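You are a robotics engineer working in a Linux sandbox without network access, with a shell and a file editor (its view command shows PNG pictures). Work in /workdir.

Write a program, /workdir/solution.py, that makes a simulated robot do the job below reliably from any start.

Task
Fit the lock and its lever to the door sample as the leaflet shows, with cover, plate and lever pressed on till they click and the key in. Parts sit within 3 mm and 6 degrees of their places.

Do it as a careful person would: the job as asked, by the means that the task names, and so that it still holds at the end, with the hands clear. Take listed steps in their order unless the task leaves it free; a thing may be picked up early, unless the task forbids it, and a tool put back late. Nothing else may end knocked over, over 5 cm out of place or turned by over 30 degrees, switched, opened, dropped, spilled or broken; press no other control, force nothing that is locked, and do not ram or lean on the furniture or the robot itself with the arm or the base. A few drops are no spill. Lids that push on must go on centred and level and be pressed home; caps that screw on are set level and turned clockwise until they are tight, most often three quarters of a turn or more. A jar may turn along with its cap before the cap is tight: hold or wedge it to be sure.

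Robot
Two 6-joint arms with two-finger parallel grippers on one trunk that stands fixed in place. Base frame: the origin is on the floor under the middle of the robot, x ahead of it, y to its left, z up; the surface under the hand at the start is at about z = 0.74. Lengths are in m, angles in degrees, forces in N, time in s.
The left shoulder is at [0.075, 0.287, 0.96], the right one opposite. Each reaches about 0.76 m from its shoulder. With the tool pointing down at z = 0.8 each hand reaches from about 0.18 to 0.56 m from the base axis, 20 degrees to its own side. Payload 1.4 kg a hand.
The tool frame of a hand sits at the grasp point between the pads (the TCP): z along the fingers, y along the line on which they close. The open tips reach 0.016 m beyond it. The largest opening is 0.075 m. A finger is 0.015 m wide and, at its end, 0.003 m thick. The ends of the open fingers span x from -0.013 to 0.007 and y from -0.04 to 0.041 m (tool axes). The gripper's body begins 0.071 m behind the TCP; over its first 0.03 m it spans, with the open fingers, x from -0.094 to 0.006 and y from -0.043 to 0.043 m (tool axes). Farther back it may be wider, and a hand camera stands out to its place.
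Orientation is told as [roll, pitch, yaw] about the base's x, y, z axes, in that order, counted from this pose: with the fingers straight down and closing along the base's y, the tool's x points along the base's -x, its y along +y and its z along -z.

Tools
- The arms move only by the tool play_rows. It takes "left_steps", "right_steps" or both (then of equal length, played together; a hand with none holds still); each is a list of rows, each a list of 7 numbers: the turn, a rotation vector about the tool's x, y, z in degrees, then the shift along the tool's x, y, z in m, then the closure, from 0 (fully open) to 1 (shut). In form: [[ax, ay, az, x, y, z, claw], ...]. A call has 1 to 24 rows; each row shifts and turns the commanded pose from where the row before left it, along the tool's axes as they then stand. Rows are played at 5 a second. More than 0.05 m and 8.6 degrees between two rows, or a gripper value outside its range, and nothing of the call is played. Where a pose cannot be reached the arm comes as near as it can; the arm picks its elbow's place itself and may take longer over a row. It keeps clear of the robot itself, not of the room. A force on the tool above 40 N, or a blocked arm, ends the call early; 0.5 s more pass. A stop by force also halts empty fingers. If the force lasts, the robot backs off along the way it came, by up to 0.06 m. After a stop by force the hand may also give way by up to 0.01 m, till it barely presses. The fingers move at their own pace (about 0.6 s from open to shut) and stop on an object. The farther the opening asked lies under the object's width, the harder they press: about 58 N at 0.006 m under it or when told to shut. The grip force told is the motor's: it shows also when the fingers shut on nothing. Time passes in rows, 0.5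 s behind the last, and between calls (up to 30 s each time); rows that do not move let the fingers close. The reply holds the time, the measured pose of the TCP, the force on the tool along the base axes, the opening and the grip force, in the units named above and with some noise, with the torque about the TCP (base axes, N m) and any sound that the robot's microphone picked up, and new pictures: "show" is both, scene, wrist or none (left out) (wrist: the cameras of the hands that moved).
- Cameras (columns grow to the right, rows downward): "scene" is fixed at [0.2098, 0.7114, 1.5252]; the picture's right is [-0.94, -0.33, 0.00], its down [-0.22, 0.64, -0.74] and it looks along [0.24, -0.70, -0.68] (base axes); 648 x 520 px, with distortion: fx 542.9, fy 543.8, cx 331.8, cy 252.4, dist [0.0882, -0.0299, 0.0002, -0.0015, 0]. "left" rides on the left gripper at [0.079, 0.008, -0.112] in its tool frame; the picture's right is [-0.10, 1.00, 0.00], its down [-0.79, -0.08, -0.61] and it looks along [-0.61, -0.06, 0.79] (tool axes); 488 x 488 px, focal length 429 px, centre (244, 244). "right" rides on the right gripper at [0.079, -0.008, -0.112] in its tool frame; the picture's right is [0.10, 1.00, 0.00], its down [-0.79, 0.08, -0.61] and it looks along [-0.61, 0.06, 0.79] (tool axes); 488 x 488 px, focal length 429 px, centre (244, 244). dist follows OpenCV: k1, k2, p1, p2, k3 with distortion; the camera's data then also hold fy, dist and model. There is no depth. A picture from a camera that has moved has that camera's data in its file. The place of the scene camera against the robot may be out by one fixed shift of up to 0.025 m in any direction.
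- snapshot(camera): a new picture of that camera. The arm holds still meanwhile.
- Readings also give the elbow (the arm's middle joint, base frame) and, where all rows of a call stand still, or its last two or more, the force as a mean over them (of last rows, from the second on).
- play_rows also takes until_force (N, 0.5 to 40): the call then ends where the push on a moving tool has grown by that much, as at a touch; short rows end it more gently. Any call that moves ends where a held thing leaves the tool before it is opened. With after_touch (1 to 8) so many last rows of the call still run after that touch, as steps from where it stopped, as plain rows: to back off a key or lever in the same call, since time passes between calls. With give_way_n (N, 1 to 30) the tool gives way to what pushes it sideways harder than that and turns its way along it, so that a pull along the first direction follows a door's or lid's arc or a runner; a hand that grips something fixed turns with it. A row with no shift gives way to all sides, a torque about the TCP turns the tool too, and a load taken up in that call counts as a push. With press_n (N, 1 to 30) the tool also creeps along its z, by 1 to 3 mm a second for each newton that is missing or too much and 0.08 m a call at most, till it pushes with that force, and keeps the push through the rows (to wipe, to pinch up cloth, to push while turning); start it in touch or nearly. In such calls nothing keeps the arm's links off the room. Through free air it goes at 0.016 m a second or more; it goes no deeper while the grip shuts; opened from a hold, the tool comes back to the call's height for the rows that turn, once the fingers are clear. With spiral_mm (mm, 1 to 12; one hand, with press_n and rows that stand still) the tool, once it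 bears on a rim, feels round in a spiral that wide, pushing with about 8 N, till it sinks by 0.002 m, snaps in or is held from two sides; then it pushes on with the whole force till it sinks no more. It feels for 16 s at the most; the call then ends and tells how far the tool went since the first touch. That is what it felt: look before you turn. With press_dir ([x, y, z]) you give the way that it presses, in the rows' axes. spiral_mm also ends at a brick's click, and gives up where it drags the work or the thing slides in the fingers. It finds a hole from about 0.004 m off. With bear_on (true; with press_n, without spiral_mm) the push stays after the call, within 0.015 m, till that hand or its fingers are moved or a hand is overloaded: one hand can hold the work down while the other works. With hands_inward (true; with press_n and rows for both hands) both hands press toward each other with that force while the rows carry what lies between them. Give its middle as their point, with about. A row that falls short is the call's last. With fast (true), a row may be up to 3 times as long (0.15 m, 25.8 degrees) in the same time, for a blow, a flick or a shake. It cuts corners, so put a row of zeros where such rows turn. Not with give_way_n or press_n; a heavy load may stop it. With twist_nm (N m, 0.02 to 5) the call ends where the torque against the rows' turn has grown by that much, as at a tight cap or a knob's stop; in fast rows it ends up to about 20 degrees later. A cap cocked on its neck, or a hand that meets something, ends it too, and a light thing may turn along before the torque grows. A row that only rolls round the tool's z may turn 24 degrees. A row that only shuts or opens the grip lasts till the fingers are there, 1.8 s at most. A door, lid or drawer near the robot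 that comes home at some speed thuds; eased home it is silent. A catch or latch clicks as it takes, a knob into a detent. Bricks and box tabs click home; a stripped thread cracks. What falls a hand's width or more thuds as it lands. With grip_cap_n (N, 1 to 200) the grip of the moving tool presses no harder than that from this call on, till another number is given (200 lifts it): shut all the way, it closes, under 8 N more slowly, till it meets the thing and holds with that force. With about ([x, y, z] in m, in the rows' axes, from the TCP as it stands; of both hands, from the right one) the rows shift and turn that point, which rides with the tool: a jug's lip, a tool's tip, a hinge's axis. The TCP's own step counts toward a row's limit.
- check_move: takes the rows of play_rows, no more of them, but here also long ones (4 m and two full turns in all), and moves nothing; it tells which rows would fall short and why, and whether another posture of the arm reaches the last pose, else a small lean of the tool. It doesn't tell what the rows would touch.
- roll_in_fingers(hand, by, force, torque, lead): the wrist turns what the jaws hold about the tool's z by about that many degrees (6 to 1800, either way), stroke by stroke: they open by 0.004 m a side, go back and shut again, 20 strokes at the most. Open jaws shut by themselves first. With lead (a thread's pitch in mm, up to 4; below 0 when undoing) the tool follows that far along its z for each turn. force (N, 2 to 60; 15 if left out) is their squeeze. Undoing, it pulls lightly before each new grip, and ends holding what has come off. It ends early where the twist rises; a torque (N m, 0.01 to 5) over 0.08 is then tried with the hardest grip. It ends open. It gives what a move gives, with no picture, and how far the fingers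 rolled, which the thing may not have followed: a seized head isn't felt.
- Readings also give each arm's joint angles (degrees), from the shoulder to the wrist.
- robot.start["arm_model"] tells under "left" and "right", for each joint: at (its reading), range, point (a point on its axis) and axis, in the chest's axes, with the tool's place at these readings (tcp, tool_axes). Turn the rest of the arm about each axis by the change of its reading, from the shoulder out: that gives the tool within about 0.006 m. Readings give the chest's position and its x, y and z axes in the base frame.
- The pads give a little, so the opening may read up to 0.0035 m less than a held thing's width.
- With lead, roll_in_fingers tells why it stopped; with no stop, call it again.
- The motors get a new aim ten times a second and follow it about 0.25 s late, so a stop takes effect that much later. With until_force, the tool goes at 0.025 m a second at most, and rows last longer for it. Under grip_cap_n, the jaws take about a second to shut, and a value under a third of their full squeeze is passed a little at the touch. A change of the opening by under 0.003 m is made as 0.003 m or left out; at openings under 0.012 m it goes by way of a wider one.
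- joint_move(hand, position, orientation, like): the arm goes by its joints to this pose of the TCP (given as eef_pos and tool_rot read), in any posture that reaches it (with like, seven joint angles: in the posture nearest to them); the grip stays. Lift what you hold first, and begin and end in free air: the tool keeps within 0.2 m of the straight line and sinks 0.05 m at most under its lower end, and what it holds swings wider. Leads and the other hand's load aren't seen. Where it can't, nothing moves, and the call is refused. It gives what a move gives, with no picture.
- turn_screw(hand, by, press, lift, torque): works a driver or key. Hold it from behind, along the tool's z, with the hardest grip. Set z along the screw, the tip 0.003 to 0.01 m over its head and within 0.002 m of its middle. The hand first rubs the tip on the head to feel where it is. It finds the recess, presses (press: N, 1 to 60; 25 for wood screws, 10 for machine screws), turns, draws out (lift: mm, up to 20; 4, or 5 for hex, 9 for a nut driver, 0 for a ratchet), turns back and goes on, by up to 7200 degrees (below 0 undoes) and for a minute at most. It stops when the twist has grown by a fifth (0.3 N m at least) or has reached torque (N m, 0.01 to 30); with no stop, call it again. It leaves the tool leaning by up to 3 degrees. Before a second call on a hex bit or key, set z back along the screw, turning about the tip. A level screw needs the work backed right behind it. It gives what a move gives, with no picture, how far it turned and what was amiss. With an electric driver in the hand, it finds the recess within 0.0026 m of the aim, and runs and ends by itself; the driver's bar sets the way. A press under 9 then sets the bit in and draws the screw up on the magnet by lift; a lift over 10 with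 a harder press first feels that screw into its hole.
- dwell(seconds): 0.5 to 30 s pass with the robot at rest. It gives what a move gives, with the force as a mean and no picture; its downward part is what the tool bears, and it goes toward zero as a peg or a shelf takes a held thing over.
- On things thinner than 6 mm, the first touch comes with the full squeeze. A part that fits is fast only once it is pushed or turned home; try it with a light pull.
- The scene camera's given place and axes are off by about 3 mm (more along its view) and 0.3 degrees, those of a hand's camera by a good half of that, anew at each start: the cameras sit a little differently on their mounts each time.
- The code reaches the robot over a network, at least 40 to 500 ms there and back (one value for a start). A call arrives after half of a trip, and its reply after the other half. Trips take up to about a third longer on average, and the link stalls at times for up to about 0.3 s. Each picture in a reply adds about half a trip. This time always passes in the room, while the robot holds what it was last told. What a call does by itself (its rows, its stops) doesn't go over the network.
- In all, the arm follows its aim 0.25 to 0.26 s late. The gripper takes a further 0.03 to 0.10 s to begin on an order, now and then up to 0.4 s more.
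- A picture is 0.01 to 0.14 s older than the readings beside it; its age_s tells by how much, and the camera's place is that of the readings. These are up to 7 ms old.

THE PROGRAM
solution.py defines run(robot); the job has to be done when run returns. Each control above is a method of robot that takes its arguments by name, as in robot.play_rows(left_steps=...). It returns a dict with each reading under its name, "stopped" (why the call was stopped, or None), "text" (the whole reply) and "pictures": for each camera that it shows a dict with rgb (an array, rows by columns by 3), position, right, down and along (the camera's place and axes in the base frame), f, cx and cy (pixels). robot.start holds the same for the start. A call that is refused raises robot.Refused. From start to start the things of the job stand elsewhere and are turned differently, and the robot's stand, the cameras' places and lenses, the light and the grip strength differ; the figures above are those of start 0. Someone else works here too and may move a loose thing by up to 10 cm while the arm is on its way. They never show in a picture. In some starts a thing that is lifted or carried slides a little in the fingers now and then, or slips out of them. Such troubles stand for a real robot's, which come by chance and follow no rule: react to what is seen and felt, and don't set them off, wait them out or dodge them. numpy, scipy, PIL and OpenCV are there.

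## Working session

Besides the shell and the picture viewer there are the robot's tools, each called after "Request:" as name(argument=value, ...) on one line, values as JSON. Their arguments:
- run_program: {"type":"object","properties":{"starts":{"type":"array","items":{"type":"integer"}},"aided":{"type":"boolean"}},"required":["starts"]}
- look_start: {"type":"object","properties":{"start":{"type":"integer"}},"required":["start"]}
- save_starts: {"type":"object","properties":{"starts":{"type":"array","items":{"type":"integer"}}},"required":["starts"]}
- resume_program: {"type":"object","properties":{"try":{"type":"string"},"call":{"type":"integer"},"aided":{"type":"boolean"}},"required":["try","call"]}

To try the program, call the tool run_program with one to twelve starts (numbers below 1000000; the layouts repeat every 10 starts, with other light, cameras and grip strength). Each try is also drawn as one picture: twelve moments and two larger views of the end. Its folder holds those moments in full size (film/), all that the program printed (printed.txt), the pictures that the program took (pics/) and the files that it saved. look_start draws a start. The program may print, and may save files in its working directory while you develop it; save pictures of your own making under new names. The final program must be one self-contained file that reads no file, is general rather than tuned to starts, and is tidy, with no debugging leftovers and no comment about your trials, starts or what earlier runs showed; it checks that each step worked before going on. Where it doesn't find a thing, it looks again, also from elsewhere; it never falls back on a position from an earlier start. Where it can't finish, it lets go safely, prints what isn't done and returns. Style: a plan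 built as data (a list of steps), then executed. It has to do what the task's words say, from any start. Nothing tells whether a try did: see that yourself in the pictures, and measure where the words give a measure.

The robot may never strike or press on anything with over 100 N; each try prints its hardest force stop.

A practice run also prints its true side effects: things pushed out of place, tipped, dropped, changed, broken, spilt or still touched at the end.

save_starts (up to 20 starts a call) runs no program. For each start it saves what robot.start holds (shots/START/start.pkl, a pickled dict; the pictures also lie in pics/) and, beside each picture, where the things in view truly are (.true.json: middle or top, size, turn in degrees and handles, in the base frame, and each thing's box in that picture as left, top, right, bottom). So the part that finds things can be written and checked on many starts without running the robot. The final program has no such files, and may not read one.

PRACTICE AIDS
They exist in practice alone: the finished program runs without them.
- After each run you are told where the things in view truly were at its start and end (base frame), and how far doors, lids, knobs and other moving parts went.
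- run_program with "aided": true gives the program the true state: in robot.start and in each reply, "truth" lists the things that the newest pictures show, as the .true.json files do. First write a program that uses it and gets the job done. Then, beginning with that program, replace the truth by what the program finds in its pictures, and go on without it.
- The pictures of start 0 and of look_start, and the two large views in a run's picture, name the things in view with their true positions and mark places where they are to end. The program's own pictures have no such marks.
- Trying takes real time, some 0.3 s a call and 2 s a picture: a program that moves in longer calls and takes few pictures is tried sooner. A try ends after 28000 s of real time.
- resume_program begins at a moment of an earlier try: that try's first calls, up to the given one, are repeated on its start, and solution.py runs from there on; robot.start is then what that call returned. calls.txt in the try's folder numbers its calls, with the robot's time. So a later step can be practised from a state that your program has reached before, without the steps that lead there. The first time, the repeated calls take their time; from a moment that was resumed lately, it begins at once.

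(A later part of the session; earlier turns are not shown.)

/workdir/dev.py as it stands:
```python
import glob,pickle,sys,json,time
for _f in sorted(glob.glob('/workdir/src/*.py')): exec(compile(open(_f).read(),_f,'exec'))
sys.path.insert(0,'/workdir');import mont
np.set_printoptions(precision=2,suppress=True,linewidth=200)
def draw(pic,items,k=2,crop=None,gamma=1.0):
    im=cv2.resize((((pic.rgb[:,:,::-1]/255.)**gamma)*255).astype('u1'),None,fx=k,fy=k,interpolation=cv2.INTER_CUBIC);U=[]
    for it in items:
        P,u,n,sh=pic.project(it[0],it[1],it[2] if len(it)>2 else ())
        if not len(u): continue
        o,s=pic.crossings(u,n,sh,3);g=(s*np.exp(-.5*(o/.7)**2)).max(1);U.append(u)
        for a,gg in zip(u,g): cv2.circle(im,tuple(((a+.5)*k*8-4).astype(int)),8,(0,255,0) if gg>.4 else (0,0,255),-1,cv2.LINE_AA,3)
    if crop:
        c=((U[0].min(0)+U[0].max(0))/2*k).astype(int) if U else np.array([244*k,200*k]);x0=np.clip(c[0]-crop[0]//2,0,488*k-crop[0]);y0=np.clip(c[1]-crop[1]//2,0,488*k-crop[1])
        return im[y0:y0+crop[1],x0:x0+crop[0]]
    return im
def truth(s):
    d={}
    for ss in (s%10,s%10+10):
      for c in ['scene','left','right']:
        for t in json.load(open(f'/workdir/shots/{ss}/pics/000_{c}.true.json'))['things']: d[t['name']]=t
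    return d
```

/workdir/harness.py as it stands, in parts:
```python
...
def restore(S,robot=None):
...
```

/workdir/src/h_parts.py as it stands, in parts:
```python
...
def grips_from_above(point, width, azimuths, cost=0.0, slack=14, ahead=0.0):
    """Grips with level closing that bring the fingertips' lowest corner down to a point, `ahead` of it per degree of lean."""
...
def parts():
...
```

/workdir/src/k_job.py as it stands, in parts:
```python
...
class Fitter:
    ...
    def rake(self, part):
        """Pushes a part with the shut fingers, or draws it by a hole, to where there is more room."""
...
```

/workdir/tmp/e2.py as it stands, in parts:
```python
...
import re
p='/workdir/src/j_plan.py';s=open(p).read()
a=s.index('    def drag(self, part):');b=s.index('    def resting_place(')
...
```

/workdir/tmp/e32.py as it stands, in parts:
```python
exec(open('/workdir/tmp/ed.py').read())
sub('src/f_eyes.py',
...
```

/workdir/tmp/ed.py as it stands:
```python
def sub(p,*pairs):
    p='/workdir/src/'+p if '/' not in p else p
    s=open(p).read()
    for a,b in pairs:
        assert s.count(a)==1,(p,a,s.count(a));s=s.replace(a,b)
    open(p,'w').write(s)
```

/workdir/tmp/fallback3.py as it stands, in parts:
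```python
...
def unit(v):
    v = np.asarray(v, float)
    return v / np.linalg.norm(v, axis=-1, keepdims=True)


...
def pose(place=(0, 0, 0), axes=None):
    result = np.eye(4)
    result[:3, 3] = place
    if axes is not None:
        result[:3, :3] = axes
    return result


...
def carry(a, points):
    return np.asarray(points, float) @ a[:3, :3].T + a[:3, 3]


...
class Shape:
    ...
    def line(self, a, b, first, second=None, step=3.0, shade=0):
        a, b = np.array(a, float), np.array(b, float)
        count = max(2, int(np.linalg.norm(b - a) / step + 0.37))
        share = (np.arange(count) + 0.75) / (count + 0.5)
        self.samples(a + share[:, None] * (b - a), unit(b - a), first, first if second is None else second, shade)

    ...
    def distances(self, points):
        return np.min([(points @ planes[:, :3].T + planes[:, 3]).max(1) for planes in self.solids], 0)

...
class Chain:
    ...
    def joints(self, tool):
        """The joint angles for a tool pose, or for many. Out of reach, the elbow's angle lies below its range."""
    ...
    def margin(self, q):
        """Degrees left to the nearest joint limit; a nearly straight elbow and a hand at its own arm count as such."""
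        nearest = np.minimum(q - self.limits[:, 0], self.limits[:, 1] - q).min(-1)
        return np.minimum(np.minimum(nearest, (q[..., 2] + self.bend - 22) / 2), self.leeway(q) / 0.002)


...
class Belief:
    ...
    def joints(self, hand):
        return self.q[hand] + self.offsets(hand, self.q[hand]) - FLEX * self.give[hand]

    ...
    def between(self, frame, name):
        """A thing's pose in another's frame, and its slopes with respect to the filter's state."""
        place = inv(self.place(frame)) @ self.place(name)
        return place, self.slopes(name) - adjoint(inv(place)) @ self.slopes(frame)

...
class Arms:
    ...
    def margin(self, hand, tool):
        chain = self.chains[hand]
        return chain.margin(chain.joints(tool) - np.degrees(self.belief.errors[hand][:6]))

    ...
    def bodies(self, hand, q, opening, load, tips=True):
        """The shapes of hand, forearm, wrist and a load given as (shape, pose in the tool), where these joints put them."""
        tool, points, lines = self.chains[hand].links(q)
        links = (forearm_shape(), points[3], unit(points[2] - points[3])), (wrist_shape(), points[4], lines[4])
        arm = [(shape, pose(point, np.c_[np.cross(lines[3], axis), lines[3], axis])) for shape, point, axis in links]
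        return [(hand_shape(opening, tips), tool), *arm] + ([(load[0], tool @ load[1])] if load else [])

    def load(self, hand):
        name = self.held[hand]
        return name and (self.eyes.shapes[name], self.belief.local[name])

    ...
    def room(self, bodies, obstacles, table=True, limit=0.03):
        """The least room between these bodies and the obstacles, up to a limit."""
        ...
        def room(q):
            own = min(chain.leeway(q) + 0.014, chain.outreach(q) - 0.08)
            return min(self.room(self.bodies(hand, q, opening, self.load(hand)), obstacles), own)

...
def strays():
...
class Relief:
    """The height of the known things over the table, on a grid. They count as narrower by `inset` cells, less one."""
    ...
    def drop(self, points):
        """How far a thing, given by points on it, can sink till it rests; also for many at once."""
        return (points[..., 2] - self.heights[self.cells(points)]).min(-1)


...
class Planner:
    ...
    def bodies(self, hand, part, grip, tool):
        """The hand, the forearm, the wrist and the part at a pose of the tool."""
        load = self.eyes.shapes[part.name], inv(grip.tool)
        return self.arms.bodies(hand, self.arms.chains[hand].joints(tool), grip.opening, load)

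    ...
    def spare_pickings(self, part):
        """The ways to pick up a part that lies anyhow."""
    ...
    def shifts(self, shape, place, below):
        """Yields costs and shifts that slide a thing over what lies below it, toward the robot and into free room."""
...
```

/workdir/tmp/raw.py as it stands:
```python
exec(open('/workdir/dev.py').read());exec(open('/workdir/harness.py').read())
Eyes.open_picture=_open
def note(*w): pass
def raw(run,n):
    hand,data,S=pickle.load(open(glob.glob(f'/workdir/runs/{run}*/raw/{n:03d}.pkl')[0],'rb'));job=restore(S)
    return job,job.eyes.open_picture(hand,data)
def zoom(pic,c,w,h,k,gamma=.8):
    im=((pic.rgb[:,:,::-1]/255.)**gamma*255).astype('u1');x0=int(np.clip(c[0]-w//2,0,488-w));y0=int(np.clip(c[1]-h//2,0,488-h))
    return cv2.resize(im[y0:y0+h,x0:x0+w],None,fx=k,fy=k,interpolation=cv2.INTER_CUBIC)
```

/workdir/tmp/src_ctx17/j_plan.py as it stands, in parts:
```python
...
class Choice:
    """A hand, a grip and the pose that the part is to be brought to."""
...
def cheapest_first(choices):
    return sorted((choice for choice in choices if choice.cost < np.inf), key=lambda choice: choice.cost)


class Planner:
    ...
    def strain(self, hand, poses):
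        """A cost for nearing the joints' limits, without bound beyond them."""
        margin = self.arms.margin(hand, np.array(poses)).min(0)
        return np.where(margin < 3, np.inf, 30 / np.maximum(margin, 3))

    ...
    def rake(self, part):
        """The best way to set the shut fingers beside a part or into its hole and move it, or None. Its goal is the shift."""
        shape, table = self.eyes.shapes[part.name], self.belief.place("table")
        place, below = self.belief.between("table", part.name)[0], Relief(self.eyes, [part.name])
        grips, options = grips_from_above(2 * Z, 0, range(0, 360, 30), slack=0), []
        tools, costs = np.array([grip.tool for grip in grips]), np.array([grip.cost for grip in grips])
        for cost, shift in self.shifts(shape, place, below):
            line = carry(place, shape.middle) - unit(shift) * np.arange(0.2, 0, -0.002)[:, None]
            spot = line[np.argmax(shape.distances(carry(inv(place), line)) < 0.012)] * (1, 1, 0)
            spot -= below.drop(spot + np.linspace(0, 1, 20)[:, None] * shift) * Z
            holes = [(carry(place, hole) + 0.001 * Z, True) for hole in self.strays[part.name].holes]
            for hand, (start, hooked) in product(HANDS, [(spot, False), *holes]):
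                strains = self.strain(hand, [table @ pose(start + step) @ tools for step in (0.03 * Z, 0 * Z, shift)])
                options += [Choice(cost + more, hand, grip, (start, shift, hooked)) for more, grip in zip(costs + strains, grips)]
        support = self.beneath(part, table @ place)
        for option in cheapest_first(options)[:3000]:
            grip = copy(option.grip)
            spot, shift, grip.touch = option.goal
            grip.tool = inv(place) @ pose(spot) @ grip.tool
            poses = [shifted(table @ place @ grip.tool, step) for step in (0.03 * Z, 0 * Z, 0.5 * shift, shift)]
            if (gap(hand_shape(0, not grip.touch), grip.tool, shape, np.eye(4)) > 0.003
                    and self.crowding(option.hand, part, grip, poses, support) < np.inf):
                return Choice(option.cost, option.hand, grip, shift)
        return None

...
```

Request:
run_program(starts=[184,185,186,187,188,189,190,191,193,194,195,212])

```text
start 184: the program ran to its end; ended at 745 s after 404 calls; force stops 1, the hardest at 40 N; side effects: none; picture: runs/084_start184/film.png
truly, at the start (base frame, m): mortise lock middle [0.532, 0.235, 0.771], turned -80.0 degrees; lock cylinder middle [0.661, -0.349, 0.774], turned -145.0 degrees; square spindle middle [0.398, -0.302, 0.791], turned -100.0 degrees; handle rose middle [0.464, -0.329, 0.769], turned -100.0 degrees; door key middle [0.375, -0.436, 0.772], turned -100.0 degrees; rose cover middle [0.4, 0.372, 0.745], turned -54.0 degrees; keyhole plate middle [0.396, 0.229, 0.744], turned -138.0 degrees; door lever middle [0.49, -0.455, 0.798], turned -100.0 degrees; fittings holder middle [0.425, -0.383, 0.768], turned -100.0 degrees; lock rest middle [0.542, 0.236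, 0.752], turned -80.0 degrees
truly, at the end (base frame, m): mortise lock middle [0.559, -0.055, 0.786], turned -90.0 degrees; lock cylinder middle [0.58, -0.106, 0.786], turned -90.0 degrees; square spindle middle [0.58, -0.025, 0.798], turned -90.0 degrees; door key middle [0.58, -0.098, 0.822], turned -88.0 degrees; rose cover middle [0.58, -0.025, 0.812], turned -151.0 degrees; keyhole plate middle [0.58, -0.105, 0.812], turned -90.0 degrees; door lever middle [0.636, -0.025, 0.846], turned -90.0 degrees; fittings holder middle [0.425, -0.383, 0.768], turned -100.0 degrees; drain grate middle [0.481, 0.485, 0.76], turned -90.0 degrees; grate rest middle [0.481, 0.485, 0.749], turned -90.0 degrees; lock rest middle [0.546, 0.236, 0.752], turned -79.0 degrees; drain frame middle [0.485, 0.615, 0.76], turned -90.0 degrees; dip tube middle [0.585, 0.482, 0.761], turned -90.0 degrees
Setback: the lock slipped out of the fingers.
Setback: the cover slipped out of the fingers.
Setback: the cover slipped out of the fingers.

start 185: the program ran to its end; ended at 790 s after 415 calls; force stops 0; side effects: none; picture: runs/084_start185/film.png
truly, at the start (base frame, m): mortise lock middle [0.653, 0.222, 0.771], turned -105.0 degrees; lock cylinder middle [0.393, -0.405, 0.774], turned 8.0 degrees; square spindle middle [0.496, -0.378, 0.791], turned -69.0 degrees; handle rose middle [0.567, -0.366, 0.769], turned -69.0 degrees; door key middle [0.545, -0.504, 0.772], turned -69.0 degrees; rose cover middle [0.465, 0.17, 0.745], turned -71.0 degrees; keyhole plate middle [0.365, 0.09, 0.744], turned -72.0 degrees; door lever middle [0.654, -0.461, 0.798], turned -69.0 degrees; drain grate middle [0.431, 0.485, 0.76], turned -90.0 degrees;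 grate rest middle [0.431, 0.485, 0.749], turned -90.0 degrees; drain frame middle [0.435, 0.615, 0.76], turned -90.0 degrees; dip tube middle [0.535, 0.482, 0.761], turned -90.0 degrees; trap cup middle [0.542, 0.565, 0.772], turned -90.0 degrees; fittings holder middle [0.561, -0.433, 0.768], turned -69.0 degrees; hair sieve middle [0.542, 0.647, 0.746], turned -90.0 degrees
truly, at the end (base frame, m): mortise lock middle [0.509, -0.055, 0.786], turned -90.0 degrees; lock cylinder middle [0.53, -0.105, 0.786], turned -90.0 degrees; square spindle middle [0.53, -0.025, 0.798], turned -90.0 degrees; door key middle [0.53, -0.098, 0.822], turned -90.0 degrees; rose cover middle [0.53, -0.025, 0.812], turned -100.0 degrees; keyhole plate middle [0.53, -0.105, 0.812], turned -90.0 degrees; door lever middle [0.586, -0.025, 0.846], turned -90.0 degrees; drain grate middle [0.431, 0.485, 0.76], turned -90.0 degrees; grate rest middle [0.431, 0.485, 0.749], turned -90.0 degrees; dip tube middle [0.535, 0.482, 0.761], turned -90.0 degrees; drain frame middle [0.435, 0.615, 0.76], turned -90.0 degrees; fittings holder middle [0.56, -0.433, 0.768], turned -69.0 degrees; trap cup middle [0.542, 0.565, 0.772], turned -90.0 degrees
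Setback: the cylinder slipped out of the fingers.
Setback: the plate slipped out of the fingers.

start 186: the program ran to its end; ended at 824 s after 436 calls; force stops 0; side effects: none; picture: runs/084_start186/film.png
truly, at the start (base frame, m): mortise lock middle [0.589, 0.288, 0.771], turned -108.0 degrees; lock cylinder middle [0.559, -0.255, 0.774], turned 136.0 degrees; square spindle middle [0.29, -0.372, 0.791], turned -62.0 degrees; handle rose middle [0.359, -0.352, 0.769], turned -62.0 degrees; door key middle [0.354, -0.491, 0.772], turned -62.0 degrees; rose cover middle [0.39, 0.169, 0.745], turned -144.0 degrees; keyhole plate middle [0.293, -0.012, 0.744], turned -53.0 degrees; door lever middle [0.457, -0.436, 0.798], turned -62.0 degrees; fittings holder middle [0.361, -0.419, 0.768], turned -62.0 degrees
truly, at the end (base frame, m): mortise lock middle [0.509, -0.055, 0.786], turned -90.0 degrees; lock cylinder middle [0.53, -0.105, 0.786], turned -90.0 degrees; rose cover middle [0.53, -0.025, 0.812], turned 173.0 degrees; keyhole plate middle [0.53, -0.105, 0.812], turned -90.0 degrees; door lever middle [0.586, -0.025, 0.846], turned -90.0 degrees; fittings holder middle [0.361, -0.419, 0.768], turned -62.0 degrees; dip tube middle [0.535, 0.482, 0.761], turned -90.0 degrees; drain frame middle [0.435, 0.615, 0.76], turned -90.0 degrees
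Setback: the spindle slipped out of the fingers.
Setback: the lever slipped out of the fingers.

start 187: the program ran to its end; ended at 750 s after 405 calls; force stops 0; side effects: none; picture: runs/084_start187/film.png
truly, at the start (base frame, m): mortise lock middle [0.597, 0.229, 0.771], turned -115.0 degrees; lock cylinder middle [0.347, -0.343, 0.774], turned -41.0 degrees; square spindle middle [0.46, -0.303, 0.791], turned -93.0 degrees; handle rose middle [0.529, -0.322, 0.769], turned -93.0 degrees; door key middle [0.453, -0.438, 0.772], turned -93.0 degrees; rose cover middle [0.411, -0.081, 0.745], turned 86.0 degrees; keyhole plate middle [0.449, 0.173, 0.744], turned -23.0 degrees; door lever middle [0.57, -0.444, 0.798], turned -93.0 degrees; fittings holder middle [0.496, -0.38, 0.768], turned -93.0 degrees; lock rest middle [0.605, 0.225, 0.752], turned -115.0 degrees; drain grate middle [0.431, 0.435, 0.76], turned -90.0 degrees
truly, at the end (base frame, m): mortise lock middle [0.51, -0.105, 0.786], turned -90.0 degrees; lock cylinder middle [0.53, -0.155, 0.786], turned -90.0 degrees; door key middle [0.53, -0.147, 0.822], turned -90.0 degrees; rose cover middle [0.53, -0.075, 0.812], turned 87.0 degrees; keyhole plate middle [0.53, -0.155, 0.812], turned -90.0 degrees; door lever middle [0.586, -0.076, 0.846], turned -91.0 degrees; drain grate middle [0.431, 0.435, 0.76], turned -90.0 degrees; grate rest middle [0.431, 0.435, 0.749], turned -90.0 degrees; fittings holder middle [0.496, -0.38, 0.768], turned -93.0 degrees; drain frame middle [0.435, 0.565, 0.76], turned -90.0 degrees; dip tube middle [0.535, 0.432, 0.761], turned -90.0 degrees; trap cup middle [0.542, 0.515, 0.772], turned -90.0 degrees
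Setback: the rose slipped out of the fingers.
Setback: the key slipped out of the fingers.

start 188: the program ran to its end; ended at 832 s after 469 calls; force stops 0; side effects: none; picture: runs/084_start188/film.png
truly, at the start (base frame, m): mortise lock middle [0.615, 0.307, 0.771], turned -64.0 degrees; lock cylinder middle [0.403, -0.002, 0.774], turned -40.0 degrees; square spindle middle [0.405, -0.216, 0.791], turned -98.0 degrees; handle rose middle [0.473, -0.24, 0.769], turned -98.0 degrees; door key middle [0.387, -0.35, 0.772], turned -98.0 degrees; keyhole plate middle [0.403, 0.068, 0.744], turned -110.0 degrees; door lever middle [0.503, -0.366, 0.798], turned -98.0 degrees; fittings holder middle [0.435, -0.296, 0.768], turned -98.0 degrees; lock rest middle [0.624, 0.311, 0.752], turned -64.0 degrees
truly, at the end (base frame, m): mortise lock middle [0.559, -0.006, 0.786], turned -90.0 degrees; lock cylinder middle [0.58, -0.056, 0.786], turned -90.0 degrees; door key middle [0.58, -0.048, 0.822], turned -90.0 degrees; rose cover middle [0.58, 0.025, 0.812], turned 5.0 degrees; keyhole plate middle [0.58, -0.055, 0.812], turned -90.0 degrees; door lever middle [0.636, 0.025, 0.846], turned -90.0 degrees; fittings holder middle [0.435, -0.296, 0.768], turned -98.0 degrees
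Setback: the lock slipped out of the fingers.
Setback: the key slipped out of the fingers.

start 189: the program ran to its end; ended at 847 s after 453 calls; force stops 0; side effects: none; picture: runs/084_start189/film.png
truly, at the start (base frame, m): mortise lock middle [0.617, 0.296, 0.771], turned -73.0 degrees; lock cylinder middle [0.466, -0.273, 0.774], turned 47.0 degrees; square spindle middle [0.42, -0.342, 0.791], turned -94.0 degrees; handle rose middle [0.489, -0.362, 0.769], turned -94.0 degrees; door key middle [0.411, -0.476, 0.772], turned -94.0 degrees; rose cover middle [0.346, 0.144, 0.745], turned -120.0 degrees; keyhole plate middle [0.362, 0.005, 0.744], turned -51.0 degrees; door lever middle [0.527, -0.485, 0.798], turned -94.0 degrees; fittings holder middle [0.455, -0.419, 0.768], turned -94.0 degrees
truly, at the end (base frame, m): mortise lock middle [0.509, -0.055, 0.786], turned -90.0 degrees; lock cylinder middle [0.53, -0.105, 0.786], turned -90.0 degrees; door key middle [0.53, -0.097, 0.822], turned -92.0 degrees; rose cover middle [0.53, -0.025, 0.812], turned -165.0 degrees; keyhole plate middle [0.53, -0.105, 0.812], turned -90.0 degrees; door lever middle [0.586, -0.025, 0.846], turned -90.0 degrees; fittings holder middle [0.455, -0.42, 0.768], turned -94.0 degrees; drain grate middle [0.431, 0.485, 0.76], turned -90.0 degrees; grate rest middle [0.431, 0.485, 0.749], turned -90.0 degrees; dip tube middle [0.535, 0.482, 0.761], turned -90.0 degrees
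Setback: the cylinder slipped out of the fingers.
Setback: the cylinder could not be fitted from where it lay.
Setback: the lever slipped out of the fingers.

start 190: the program ran to its end; ended at 782 s after 398 calls; force stops 0; side effects: none; picture: runs/084_start190/film.png
truly, at the start (base frame, m): mortise lock middle [0.563, 0.301, 0.771], turned -96.0 degrees; lock cylinder middle [0.272, -0.304, 0.774], turned 177.0 degrees; square spindle middle [0.561, -0.26, 0.791], turned -92.0 degrees; handle rose middle [0.631, -0.277, 0.769], turned -92.0 degrees; door key middle [0.558, -0.395, 0.772], turned -92.0 degrees; rose cover middle [0.426, 0.176, 0.745], turned -34.0 degrees; keyhole plate middle [0.38, 0.015, 0.744], turned 170.0 degrees; door lever middle [0.674, -0.398, 0.798], turned -92.0 degrees
truly, at the end (base frame, m): mortise lock middle [0.509, -0.055, 0.786], turned -90.0 degrees; lock cylinder middle [0.53, -0.106, 0.786], turned -90.0 degrees; rose cover middle [0.53, -0.025, 0.812], turned 139.0 degrees; keyhole plate middle [0.53, -0.105, 0.812], turned -90.0 degrees; door lever middle [0.586, -0.025, 0.846], turned -90.0 degrees; drain grate middle [0.431, 0.485, 0.76], turned -90.0 degrees; grate rest middle [0.431, 0.485, 0.749], turned -90.0 degrees; dip tube middle [0.535, 0.482, 0.761], turned -90.0 degrees; lock rest middle [0.576, 0.3, 0.752], turned -96.0 degrees
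Setback: the spindle slipped out of the fingers.
Setback: the cover slipped out of the fingers.

start 191: the program ran to its end; ended at 716 s after 392 calls; force stops 0; side effects: none; picture: runs/084_start191/film.png
truly, at the start (base frame, m): mortise lock middle [0.623, 0.281, 0.771], turned -62.0 degrees; lock cylinder middle [0.251, -0.301, 0.774], turned -180.0 degrees; handle rose middle [0.5, -0.352, 0.769], turned -65.0 degrees; door key middle [0.487, -0.49, 0.772], turned -65.0 degrees; rose cover middle [0.338, -0.006, 0.745], turned 15.0 degrees; keyhole plate middle [0.376, 0.243, 0.744], turned 157.0 degrees; door lever middle [0.593, -0.441, 0.798], turned -65.0 degrees; fittings holder middle [0.498, -0.419, 0.768], turned -65.0 degrees
truly, at the end (base frame, m): mortise lock middle [0.509, -0.055, 0.786], turned -90.0 degrees; lock cylinder middle [0.53, -0.105, 0.786], turned -90.0 degrees; door key middle [0.53, -0.098, 0.822], turned -89.0 degrees; rose cover middle [0.53, -0.025, 0.812], turned -14.0 degrees; keyhole plate middle [0.53, -0.105, 0.812], turned -90.0 degrees; door lever middle [0.586, -0.025, 0.846], turned -90.0 degrees; drain grate middle [0.431, 0.485, 0.76], turned -90.0 degrees; grate rest middle [0.431, 0.485, 0.749], turned -90.0 degrees; fittings holder middle [0.498, -0.419, 0.768], turned -65.0 degrees; dip tube middle [0.535, 0.482, 0.761], turned -90.0 degrees; drain frame middle [0.435, 0.615, 0.76], turned -90.0 degrees; trap cup middle [0.542, 0.565, 0.772], turned -90.0 degrees
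Setback: the rose slipped out of the fingers.
Setback: the plate slipped out of the fingers.

start 193: the program ran to its end; ended at 785 s after 409 calls; force stops 1, the hardest at 40 N; side effects: none; picture: runs/084_start193/film.png
truly, at the start (base frame, m): mortise lock middle [0.61, 0.215, 0.771], turned -94.0 degrees; lock cylinder middle [0.596, -0.238, 0.774], turned -128.0 degrees; square spindle middle [0.437, -0.283, 0.791], turned -88.0 degrees; handle rose middle [0.507, -0.295, 0.769], turned -88.0 degrees; door key middle [0.441, -0.418, 0.772], turned -88.0 degrees; rose cover middle [0.458, 0.278, 0.745], turned 146.0 degrees; keyhole plate middle [0.344, -0.101, 0.744], turned -118.0 degrees; door lever middle [0.558, -0.414, 0.798], turned -88.0 degrees; fittings holder middle [0.479, -0.356, 0.768], turned -88.0 degrees
truly, at the end (base frame, m): mortise lock middle [0.509, -0.055, 0.786], turned -90.0 degrees; lock cylinder middle [0.53, -0.106, 0.786], turned -90.0 degrees; door key middle [0.53, -0.098, 0.822], turned -89.0 degrees; rose cover middle [0.53, -0.025, 0.812], turned 72.0 degrees; keyhole plate middle [0.53, -0.105, 0.812], turned -90.0 degrees; door lever middle [0.586, -0.025, 0.846], turned -90.0 degrees; drain grate middle [0.431, 0.485, 0.76], turned -90.0 degrees; grate rest middle [0.431, 0.485, 0.749], turned -90.0 degrees; fittings holder middle [0.479, -0.356, 0.768], turned -88.0 degrees; dip tube middle [0.535, 0.482, 0.761], turned -90.0 degrees; drain frame middle [0.435, 0.615, 0.76], turned -90.0 degrees; trap cup middle [0.542, 0.565, 0.772], turned -90.0 degrees
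Setback: the lock slipped out of the fingers.
Setback: the spindle slipped out of the fingers.

start 194: the program ran to its end; ended at 846 s after 444 calls; force stops 0; side effects: none; picture: runs/084_start194/film.png
truly, at the start (base frame, m): mortise lock middle [0.532, 0.235, 0.771], turned -80.0 degrees; lock cylinder middle [0.661, -0.349, 0.774], turned -145.0 degrees; square spindle middle [0.398, -0.302, 0.791], turned -100.0 degrees; handle rose middle [0.464, -0.329, 0.769], turned -100.0 degrees; door key middle [0.375, -0.436, 0.772], turned -100.0 degrees; rose cover middle [0.4, 0.372, 0.745], turned -54.0 degrees; keyhole plate middle [0.396, 0.229, 0.744], turned -138.0 degrees; door lever middle [0.49, -0.455, 0.798], turned -100.0 degrees; fittings holder middle [0.425, -0.383, 0.768], turned -100.0 degrees; lock rest middle [0.542, 0.236, 0.752], turned -80.0 degrees
truly, at the end (base frame, m): mortise lock middle [0.559, -0.055, 0.786], turned -90.0 degrees; lock cylinder middle [0.58, -0.106, 0.786], turned -89.0 degrees; door key middle [0.58, -0.097, 0.822], turned -89.0 degrees; rose cover middle [0.58, -0.025, 0.812], turned -165.0 degrees; keyhole plate middle [0.58, -0.105, 0.812], turned -89.0 degrees; door lever middle [0.636, -0.025, 0.846], turned -90.0 degrees; fittings holder middle [0.424, -0.383, 0.768], turned -100.0 degrees; drain grate middle [0.481, 0.485, 0.76], turned -90.0 degrees; grate rest middle [0.481, 0.485, 0.749], turned -90.0 degrees; lock rest middle [0.545, 0.237, 0.752], turned -80.0 degrees; drain frame middle [0.485, 0.615, 0.76], turned -90.0 degrees; dip tube middle [0.585, 0.482, 0.761], turned -90.0 degrees
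Setback: the cylinder slipped out of the fingers.
Setback: the key slipped out of the fingers.

start 195: the program ran to its end; ended at 805 s after 401 calls; force stops 0; side effects: none; picture: runs/084_start195/film.png
truly, at the start (base frame, m): mortise lock middle [0.653, 0.222, 0.771], turned -105.0 degrees; lock cylinder middle [0.393, -0.405, 0.774], turned 8.0 degrees; square spindle middle [0.496, -0.378, 0.791], turned -69.0 degrees; handle rose middle [0.567, -0.366, 0.769], turned -69.0 degrees; door key middle [0.545, -0.504, 0.772], turned -69.0 degrees; rose cover middle [0.465, 0.17, 0.745], turned -71.0 degrees; keyhole plate middle [0.365, 0.09, 0.744], turned -72.0 degrees; door lever middle [0.654, -0.461, 0.798], turned -69.0 degrees; drain grate middle [0.431, 0.485, 0.76], turned -90.0 degrees; grate rest middle [0.431, 0.485, 0.749], turned -90.0 degrees; drain frame middle [0.435, 0.615, 0.76], turned -90.0 degrees; dip tube middle [0.535, 0.482, 0.761], turned -90.0 degrees; trap cup middle [0.542, 0.565, 0.772], turned -90.0 degrees; fittings holder middle [0.561, -0.433, 0.768], turned -69.0 degrees; hair sieve middle [0.542, 0.647, 0.746], turned -90.0 degrees; lip seal middle [0.425, 0.737, 0.746], turned -90.0 degrees
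truly, at the end (base frame, m): mortise lock middle [0.509, -0.055, 0.786], turned -90.0 degrees; lock cylinder middle [0.53, -0.105, 0.786], turned -90.0 degrees; door key middle [0.53, -0.097, 0.822], turned -90.0 degrees; rose cover middle [0.53, -0.025, 0.812], turned -100.0 degrees; keyhole plate middle [0.53, -0.105, 0.812], turned -90.0 degrees; door lever middle [0.586, -0.025, 0.846], turned -90.0 degrees; drain grate middle [0.431, 0.485, 0.76], turned -90.0 degrees; grate rest middle [0.431, 0.485, 0.749], turned -90.0 degrees; dip tube middle [0.535, 0.482, 0.761], turned -90.0 degrees; drain frame middle [0.435, 0.615, 0.76], turned -90.0 degrees; fittings holder middle [0.56, -0.433, 0.768], turned -69.0 degrees; trap cup middle [0.542, 0.565, 0.772], turned -90.0 degrees
Setback: the rose slipped out of the fingers.
Setback: the lever slipped out of the fingers.

start 212: the program ran to its end; ended at 288 s after 118 calls; force stops 0; side effects: none; picture: runs/084_start212/film.png
truly, at the start (base frame, m): mortise lock middle [0.456, 0.195, 0.771], turned -84.0 degrees; lock cylinder middle [0.672, -0.51, 0.774], turned 144.0 degrees; square spindle middle [0.379, -0.382, 0.791], turned -72.0 degrees; handle rose middle [0.45, -0.374, 0.769], turned -72.0 degrees; door key middle [0.421, -0.51, 0.772], turned -72.0 degrees; rose cover middle [0.571, 0.201, 0.745], turned -119.0 degrees; keyhole plate middle [0.354, -0.073, 0.744], turned 92.0 degrees; door lever middle [0.532, -0.473, 0.798], turned -72.0 degrees; lock rest middle [0.466, 0.196, 0.752], turned -84.0 degrees; fittings holder middle [0.44, -0.44, 0.768], turned -72.0 degrees
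truly, at the end (base frame, m): mortise lock middle [0.51, -0.105, 0.786], turned -90.0 degrees; lock cylinder middle [0.665, -0.491, 0.747], turned 143.0 degrees; square spindle middle [0.379, -0.382, 0.791], turned -72.0 degrees; handle rose middle [0.45, -0.374, 0.769], turned -72.0 degrees; door key middle [0.421, -0.51, 0.772], turned -72.0 degrees; rose cover middle [0.571, 0.201, 0.745], turned -119.0 degrees; keyhole plate middle [0.354, -0.073, 0.744], turned 92.0 degrees; door lever middle [0.532, -0.473, 0.798], turned -72.0 degrees; fittings holder middle [0.44, -0.44, 0.768], turned -72.0 degrees; lock rest middle [0.467, 0.196, 0.752], turned -83.0 degrees; dip tube middle [0.535, 0.432, 0.761], turned -90.0 degrees
Setback: the cylinder slipped out of the fingers.
Setback: the cylinder could not be fitted from where it lay.
```

```bash
cd /workdir; tail -22 runs/084_start212/log.txt | cut -c1-190; for s in 184 193; do grep -B5 -A2 "passed its limit" runs/084_start$s/log.txt | cut -c1-150; done; ls runs/084_start212
```

```text
212.3   settle [0.2 0.8 0.3] [0.1 0.1 0. ]
213.9 closed 16.299999999999997 17.0 [0.2 0.  0.3 0.1 0.1 0. ]
216.0   pic 22 r cylinder 0.68/57 s1 [ 0.  -1.3 -0.4 -0.6 -0.4  0.6]
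216.0 in hand [-0.6  0.1  0.9  0.4 -0.4  0.7] 1.678045244089123
218.3 CALL 86 dwell {'seconds': 0.5} F [-0.5, -0.8, -2.6] 
218.3 CHECKPOINT 86 held cylinder
220.5 DROP cylinder 5
220.5 TROUBLE the cylinder slipped out of the fingers
235.4 HUNT cylinder [ 663.  -507.     7.5] [-9.9  1.5 -0.1] merit 149 q 0.75 clear 3 afloat 0.1 proof 0.6 None
240.8 CALL 96 dwell {'seconds': 0.5} F [1.6, -0.8, -0.1] 
240.8 CHECKPOINT 96 found cylinder
240.8 RAKE cylinder right -4.107438149199652 [20.  34.6  0. ] [ 6.3 -0.  -7.8]
244.6   pic 26 r cylinder 0.77/217 s1 [-1.1  0.3 -0.8  0.2 -0.4  0.9]
247.0   pic 27 r cylinder 0.79/216 s0 [-0.1 -0.1  0.5  0.   0.1 -0. ]
247.0   settle [-11.2  -1.6 -16. ] [ 0.2 -0.1  0.1]
249.5   settle [-0.9 -0.9 -0.5] [-0.   0.2  0.1]
254.4   raked [23.3 40.9 -1.5]
258.6 TROUBLE the cylinder could not be fitted from where it lay
274.1 HUNT cylinder [ 681.1 -469.3    7.2] [-9.9  1.6 -0.1] merit 146 q 0.76 clear 3 afloat -0.1 proof 0.6 None
280.0 CALL 115 dwell {'seconds': 0.5} F [1.3, -1.0, 0.2] 
280.0 CHECKPOINT 115 found cylinder
280.0 SETBACK no hand can bring the cylinder to its place
189.0   pic 21 l lock 0.69/135 s7 [-0.8 -1.6 -0.5  0.2  0.4  0.4]
189.0   corner [53.7 -0.6  0. ] [-0.5  0.3  0.3]
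189.0   settle [ 33.    4.7 -10.6] [-2.8  0.2 -0.8]
191.7   settle [ 1.4  5.9 -0. ] [-0.3 -0.  -0.7]
193.0   settle [-1.1 -0.5 -1.3] [ 0.2 -0.2 -0. ]
196.5 CALL 81 play_rows {} F [0.8, -1.7, -0.3] stopped in row 7 (left hand): the force on the tool passed its limit at 40 N (the readings are from aft
196.5   tip [ -3.9  -6.  -13.1]
199.9   short -2.4273562957569106
190.6   pic 21 l lock 0.68/135 s5 [0.  0.2 0.4 0.2 0.1 0.2]
192.4   settle [-3.3 -0.7 -3.9] [ 0.4  0.2 -0. ]
193.5   settle [-0.5  0.9 -0.5] [-0.1 -0.2  0.1]
193.5   pic 22 l lock 0.65/113 s1 [0.1 0.1 0.3 0.  0.1 0. ]
193.5   settle [-0.1  0.9 -0. ] [-0.  -0.2  0.1]
195.1 CALL 63 play_rows {} F [2.1, 0.1, -0.9] stopped in row 1 (left hand): the force on the tool passed its limit at 40 N (the readings are from afte
195.1 closed 19.0 19.3 [-0.1  0.  -0.  -0.  -0.2  0.1]
197.6   pic 23 l door 0.81/81/0.86 s4 [-1.2  0.2 -1.1  0.   0.3  0. ]
calls.txt
ck_115.pkl
ck_27.pkl
ck_40.pkl
ck_65.pkl
ck_86.pkl
ck_96.pkl
dbg
film
film.png
log.txt
pics
printed.txt
raw
solution.py
```

```bash
cd /workdir; cat > tmp/t2.py <<'EOF'
exec(open('/workdir/tmp/raw.py').read())
import copy as cp,time
for ck in (96,115):
    job=restore(pickle.load(open('runs/084_start212/ck_%d.pkl'%ck,'rb')));P=job.planner;B=job.belief;part=job.parts['cylinder'];A=job.arms
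    place=B.between('table','cylinder')[0];mid=carry(place,job.eyes.shapes['cylinder'].middle);base=A.chains['right'].base
    print(ck,np.round(mid*1000),'axis',np.round(place[:3,2],2),'reach',np.linalg.norm((mid-base)[:2]).round(3),'base',base.round(3),np.degrees(B.errors['right'][:6]).round(1))
    print('spares',len(P.spare_pickings(part)))
    radial=unit((mid-base)*(1,1,0));az=np.degrees(np.arctan2(radial[1],radial[0]))
    for d in (0,.02,.03,.04,.05,.06,.08):
        gs=grips_from_above(2*Z,0,[az],slack=0);T=B.place('table')
        m=[A.margin('right',T@pose((mid+d*radial)*(1,1,0))@g.tool) for g in gs[-5:]];print(d,np.round(m))
    t=time.time();r=P.rake(part);print(r and (r.cost,np.round(r.goal*1000)),time.time()-t)
EOF
OMP_NUM_THREADS=1 python tmp/t2.py; grep -n "def margin" -A14 src/*.py | head -60
```

```text
96 [ 663. -507.    7.] axis [-0.66 -0.75 -0.01] reach 0.638 base [ 0.06 -0.3   0.96] [-2.7  0.1 -0.6 -2.5 -2.3 -2.9]
spares 0
0 [-6.  6. 13. 17. 21.]
0.02 [-129.   -5.    6.   12.   16.]
0.03 [-213.  -80.    2.    9.   14.]
0.04 [-253. -125.   -6.    5.   11.]
0.05 [-279. -191.  -81.    1.    8.]
0.06 [-320. -245. -127.  -10.    4.]
0.08 [-420. -316. -240. -135.  -60.]
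(np.float64(-4.107438149199652), array([20., 35.,  0.])) 0.25100040435791016
115 [ 681. -469.    7.] axis [-0.58 -0.82 -0.01] reach 0.644 base [ 0.06 -0.3   0.96] [-2.7  0.2 -0.7 -2.5 -2.3 -2.8]
spares 0
0 [-67.   4.  11.  16.  20.]
0.02 [-158.  -63.    3.   10.   15.]
0.03 [-243. -109.   -2.    7.   12.]
0.04 [-269. -155.  -65.    3.    9.]
0.05 [-302. -235. -110.   -4.    5.]
0.06 [-351. -261. -156.  -73.    1.]
0.08 [-453. -347. -256. -165.  -88.]
None 0.18320488929748535
src/e_belief.py:101:    def margin(self, q):
src/e_belief.py-102-        """Degrees left to the nearest joint limit; a nearly straight elbow and a hand at its own arm count as such."""
src/e_belief.py-103-        nearest = np.minimum(q - self.limits[:, 0], self.limits[:, 1] - q).min(-1)
src/e_belief.py-104-        return np.minimum(np.minimum(nearest, (q[..., 2] + self.bend - 22) / 2), self.leeway(q) / 0.002)
src/e_belief.py-105-
src/e_belief.py-106-
src/e_belief.py-107-def adjoint(a):
src/e_belief.py-108-    """Carries a small shift and turn from the frame `a` to the frame that it is given in."""
src/e_belief.py-109-    result = np.kron(np.eye(2), a[:3, :3])
src/e_belief.py-110-    result[:3, 3:] = np.cross(a[:3, 3], a[:3, :3].T).T
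src/e_belief.py-111-    return result
src/e_belief.py-112-
src/e_belief.py-113-
src/e_belief.py-114-class Belief:
src/e_belief.py-115-    """A Kalman filter over the arms' errors and a tree of poses: cameras and things hang on parents.
--
src/g_arms.py:112:    def margin(self, hand, tool):
src/g_arms.py-113-        chain = self.chains[hand]
src/g_arms.py-114-        return chain.margin(chain.joints(tool) - np.degrees(self.belief.errors[hand][:6]))
src/g_arms.py-115-
src/g_arms.py-116-    def within_reach(self, hand, tool, most=10):
src/g_arms.py-117-        """The pose leaned about its TCP as little as it takes to keep off the joints' limits."""
src/g_arms.py-118-        across = np.cross(Z, unit((tool[:3, 3] - self.chains[hand].base) * (1, 1, 0)))
src/g_arms.py-119-        leaned = [pose(tool[:3, 3], turn(across, lean) @ tool[:3, :3]) for lean in sorted(range(-most, most + 1), key=abs)]
src/g_arms.py-120-        return next((option for option in leaned if self.margin(hand, option) > 4), tool)
src/g_arms.py-121-
src/g_arms.py-122-    def bending(self, hand, q, force, point, torque=0 * Z):
src/g_arms.py-123-        """The degrees by which the joints give when the tool bears with a force at one of its points."""
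src/g_arms.py-124-        tool, points, lines = self.chains[hand].links(q + np.degrees(self.belief.errors[hand][:6]))
src/g_arms.py-125-        return np.degrees((np.cross(lines, carry(tool, point) - points) @ force + lines @ torque) / STIFFNESS)
src/g_arms.py-126-
```

```bash
cd /workdir; cat > tmp/e1.py <<'EOF'
exec(open('tmp/ed.py').read())
sub('src/j_plan.py',
('''            spot = line[np.argmax(shape.distances(carry(inv(place), line)) < 0.012)] * (1, 1, 0)
            spot -= below.drop(spot + np.linspace(0, 1, 20)[:, None] * shift) * Z
            holes = [(carry(place, hole) + 0.001 * Z, True) for hole in self.strays[part.name].holes]
            for hand, (start, hooked) in product(HANDS, [(spot, False), *holes]):
                strains = self.strain(hand, [table @ pose(start + step) @ tools for step in (0.03 * Z, 0 * Z, shift)])
                options += [Choice(cost + more, hand, grip, (start, shift, hooked)) for more, grip in zip(costs + strains, grips)]
''','''            starts = [(carry(place, hole) + 0.001 * Z, True, cost) for hole in self.strays[part.name].holes]
            for clearance in (0.012, 0.02, 0.028):
                spot = line[np.argmax(shape.distances(carry(inv(place), line)) < clearance)] * (1, 1, 0)
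                spot -= below.drop(spot + np.linspace(0, 1, 20)[:, None] * shift) * Z
                starts.append((spot, False, cost + 300 * (clearance - 0.012)))
            for hand, (start, hooked, base) in product(HANDS, starts):
                strains = self.strain(hand, [table @ pose(start + step) @ tools for step in (0.03 * Z, 0 * Z, shift)])
                options += [Choice(base + more, hand, grip, (start, shift, hooked)) for more, grip in zip(costs + strains, grips)]
'''),
('''cheapest_first(options)[:3000]''','''cheapest_first(options)[:6000]'''))
EOF
python tmp/e1.py; awk 'length>130 && !/note\(/' src/*.py; OMP_NUM_THREADS=1 python tmp/t2.py | grep -v "^0"; cat harness.py | head -60 | cut -c1-200; cat resume.txt | head -5
```

```text
96 [ 663. -507.    7.] axis [-0.66 -0.75 -0.01] reach 0.638 base [ 0.06 -0.3   0.96] [-2.7  0.1 -0.6 -2.5 -2.3 -2.9]
spares 0
(np.float64(-4.107438149199652), array([20., 35.,  0.])) 0.5914435386657715
115 [ 681. -469.    7.] axis [-0.58 -0.82 -0.01] reach 0.644 base [ 0.06 -0.3   0.96] [-2.7  0.2 -0.7 -2.5 -2.3 -2.8]
spares 0
None 0.5557029247283936
# development harness: logging, annotated pictures, checkpoints
import os
np.set_printoptions(precision=2,suppress=True,linewidth=250)
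class Dev: job=None;calls=0;last=None;n=0;items=[];t=0
def flush_pic():
    if Dev.last is not None:
        os.makedirs('dbg',exist_ok=True);cv2.imwrite('dbg/%03d.jpg'%Dev.last.n,draw(Dev.last,Dev.items,2,None,0.75),[1,88]);Dev.last=None
def log(*a):
    with open('log.txt','a') as f: print('%5.1f'%Dev.t,*a,file=f)
def note(*w):
    if isinstance(w[0],Picture):
        p,name,fit,s=w;E=Dev.job.eyes
        if Dev.last is not p: flush_pic();Dev.last=p;Dev.items=[]
        if fit.count:
            Dev.items.append((E.shapes.get(name) or E.kinds[name].shape,fit.place,E.blockers(p,name)))
            d=six_of(inv(E.belief.between(p.camera,name)[0])@fit.place)*np.r_[[1e3]*3,[57.3]*3] if s>=0 else ''
            log('  pic',p.n,p.hand[0],name,fit,'s%.0f'%s,np.round(d,1) if s>=0 else 'NEW')
    else: log(*[np.round(x*np.r_[[1e3]*3,[57.3]*3],1) if isinstance(x,np.ndarray) and x.shape==(6,) else np.round(x,1) if isinstance(x,np.ndarray) else x for x in w])
class Spy:
    def __init__(s,robot): s.r=robot;s.start=robot.start;s.Refused=robot.Refused
    def __getattr__(s,k):
        def call(**kw):
            r=getattr(s.r,k)(**kw);Dev.calls+=1;Dev.t=r.get('time_s',Dev.t)
            extra=[l for l in r['text'].split('\n') if not l.startswith(('stops so far','time_s','left_','right_','chest','left joints','right joints'))]
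            opts={a:b for a,b in kw.items() if not a.endswith('_steps') and a not in('camera','press_dir')}
            if k!='snapshot' and (extra or opts or r['stopped']):
                h='left' if 'left_steps' in kw or kw.get('hand')=='left' else 'right'
                log('CALL',Dev.calls,k,opts,'F',r.get(h+'_force'),' | '.join(extra)[:400])
            if k=='snapshot':
                Dev.n+=1;os.makedirs('raw',exist_ok=True)
            return r
        return call
_open=Eyes.open_picture
def _op(self,hand,data):
    p=_open(self,hand,data);p.n=Dev.n
    if Dev.last is not None: flush_pic()
    Dev.last=p;Dev.items=[]
    pickle.dump((hand,data,state(Dev.job)),open('raw/%03d.pkl'%p.n,'wb'))
    return p
Eyes.open_picture=_op
def state(job):
    b=dict(job.belief.__dict__);b.pop('chains')
    plain=lambda o:{k:v for k,v in o.__dict__.items() if k not in('eyes','arms','lookout','belief','parts','robot','chains','kinds','shapes','reply','planner','strays')}
    return dict(b=b,shapes={k:(v.__dict__) for k,v in job.eyes.shapes.items()} if False else list(job.eyes.shapes),e=plain(job.eyes),a=plain(job.arms),l=plain(job.lookout),j=dict(plain(job),grips={h:g
def restore(S,robot=None):
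    class R: start=S['start']
    job=Fitter(R);job.belief.__dict__.update(S['b']);job.eyes.__dict__.update(S['e']);job.arms.__dict__.update(S['a']);job.lookout.__dict__.update(S['l']);job.__dict__.update(S['j'])
    if isinstance(job.busy,tuple): job.busy=job.busy[1]
    job.grips={h:(lambda g:(g.__dict__.update(d),g)[1])(Grip.__new__(Grip)) for h,d in job.grips.items()}
    if 'platform' not in S['shapes']: job.belief.put('platform','room',np.eye(4),spread(0,0));job.arms.aim={h:job.belief.q[h].copy() for h in HANDS}
    for k in [k for k in S['shapes'] if k!='platform2']: job.eyes.shapes[k]=job.eyes.kinds[k].shape if k in job.eyes.kinds else globals()[k+'_shape']()
    for k in job.eyes.shapes:
        if k in job.parts and (job.belief.parent[k] not in('table','holder') or k in job.lookout.strayed): job.eyes.shapes[k]=job.eyes.shapes[k].unshaded()
    Dev.start=S['start'];Dev.job=job
    if robot: job.arms.robot=robot;job.arms.absorb(robot.start);Dev.calls=S['calls'];Dev.n=S['n']
    if robot and S.get('rebase'): job.arms.aim['left']=job.belief.q['left'].copy();job.arms.absorb(robot.start)
    return job
def mark(tag,choice=None): checkpoint(Dev.job,tag,choice)
def checkpoint(job,tag,choice=None):
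    job.arms.absorb(job.arms.robot.dwell(seconds=0.5));S=state(job);S['tag']=tag;S['choice']=choice and (choice.hand,[i for i,g in enumerate(job.parts[tag[5:]].grips) if g is choice.grip][0],choice.go
044_start43/ck_107.pkl
044_start46/ck_30.pkl
044_start62/ck_110.pkl
051_start84/ck_344.pkl
051_start89/ck_530.pkl
```

```bash
cd /workdir; cat > tmp/t2.py <<'EOF'
exec(open('/workdir/tmp/raw.py').read())
job=restore(pickle.load(open('runs/084_start212/ck_96.pkl','rb')));P=job.planner;B=job.belief;part=job.parts['cylinder'];A=job.arms
shape=job.eyes.shapes['cylinder'];place=B.between('table','cylinder')[0];below=Relief(job.eyes,['cylinder']);T=B.place('table')
print([(round(c),np.round(s[:2]*1000).astype(int).tolist()) for c,s in sorted(P.shifts(shape,place,below),key=lambda x:x[0])[:14]])
mid=carry(place,shape.middle);base=A.chains['right'].base;radial=unit((mid-base)*(1,1,0));az=np.degrees(np.arctan2(radial[1],radial[0]))
for a in (-60,-30,0,30):
  for g in grips_from_above(2*Z,0,[a],slack=0)[-4:]:
    tool=T@pose((mid+.04*radial)*(1,1,0))@g.tool;m=A.margin('right',tool)
    if m>0:
        bod=A.bodies('right',A.chains['right'].joints(tool),0,None)
        print(a,np.round(g.tool[:3,2],2),round(m),{n:round(A.room(bod,[(s,B.place(n))],False)*1000) for n,s in job.eyes.shapes.items() if A.room(bod,[(s,B.place(n))],False)<.02})
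EOF
OMP_NUM_THREADS=1 python tmp/t2.py
```

```text
[(-24, [-24, 138]), (-21, [-17, 98]), (-21, [-12, 69]), (-20, [24, 138]), (-19, [-35, 61]), (-19, [7, 39]), (-19, [-7, 39]), (-18, [12, 69]), (-17, [-20, 35]), (-17, [17, 98]), (-17, [20, 35]), (-16, [-31, -26]), (-16, [-54, 45]), (-15, [35, 61])]
-30 [ 0.66 -0.38 -0.64] 4 {'holder': 4, 'lever': -12, 'cylinder': 3}
-30 [ 0.71 -0.41 -0.57] 10 {'holder': 4, 'lever': -12, 'cylinder': 1}
0 [ 0.77  0.   -0.64] 1 {'holder': -7, 'cylinder': 4}
0 [ 0.82  0.   -0.57] 8 {'holder': -8, 'cylinder': 2}
```

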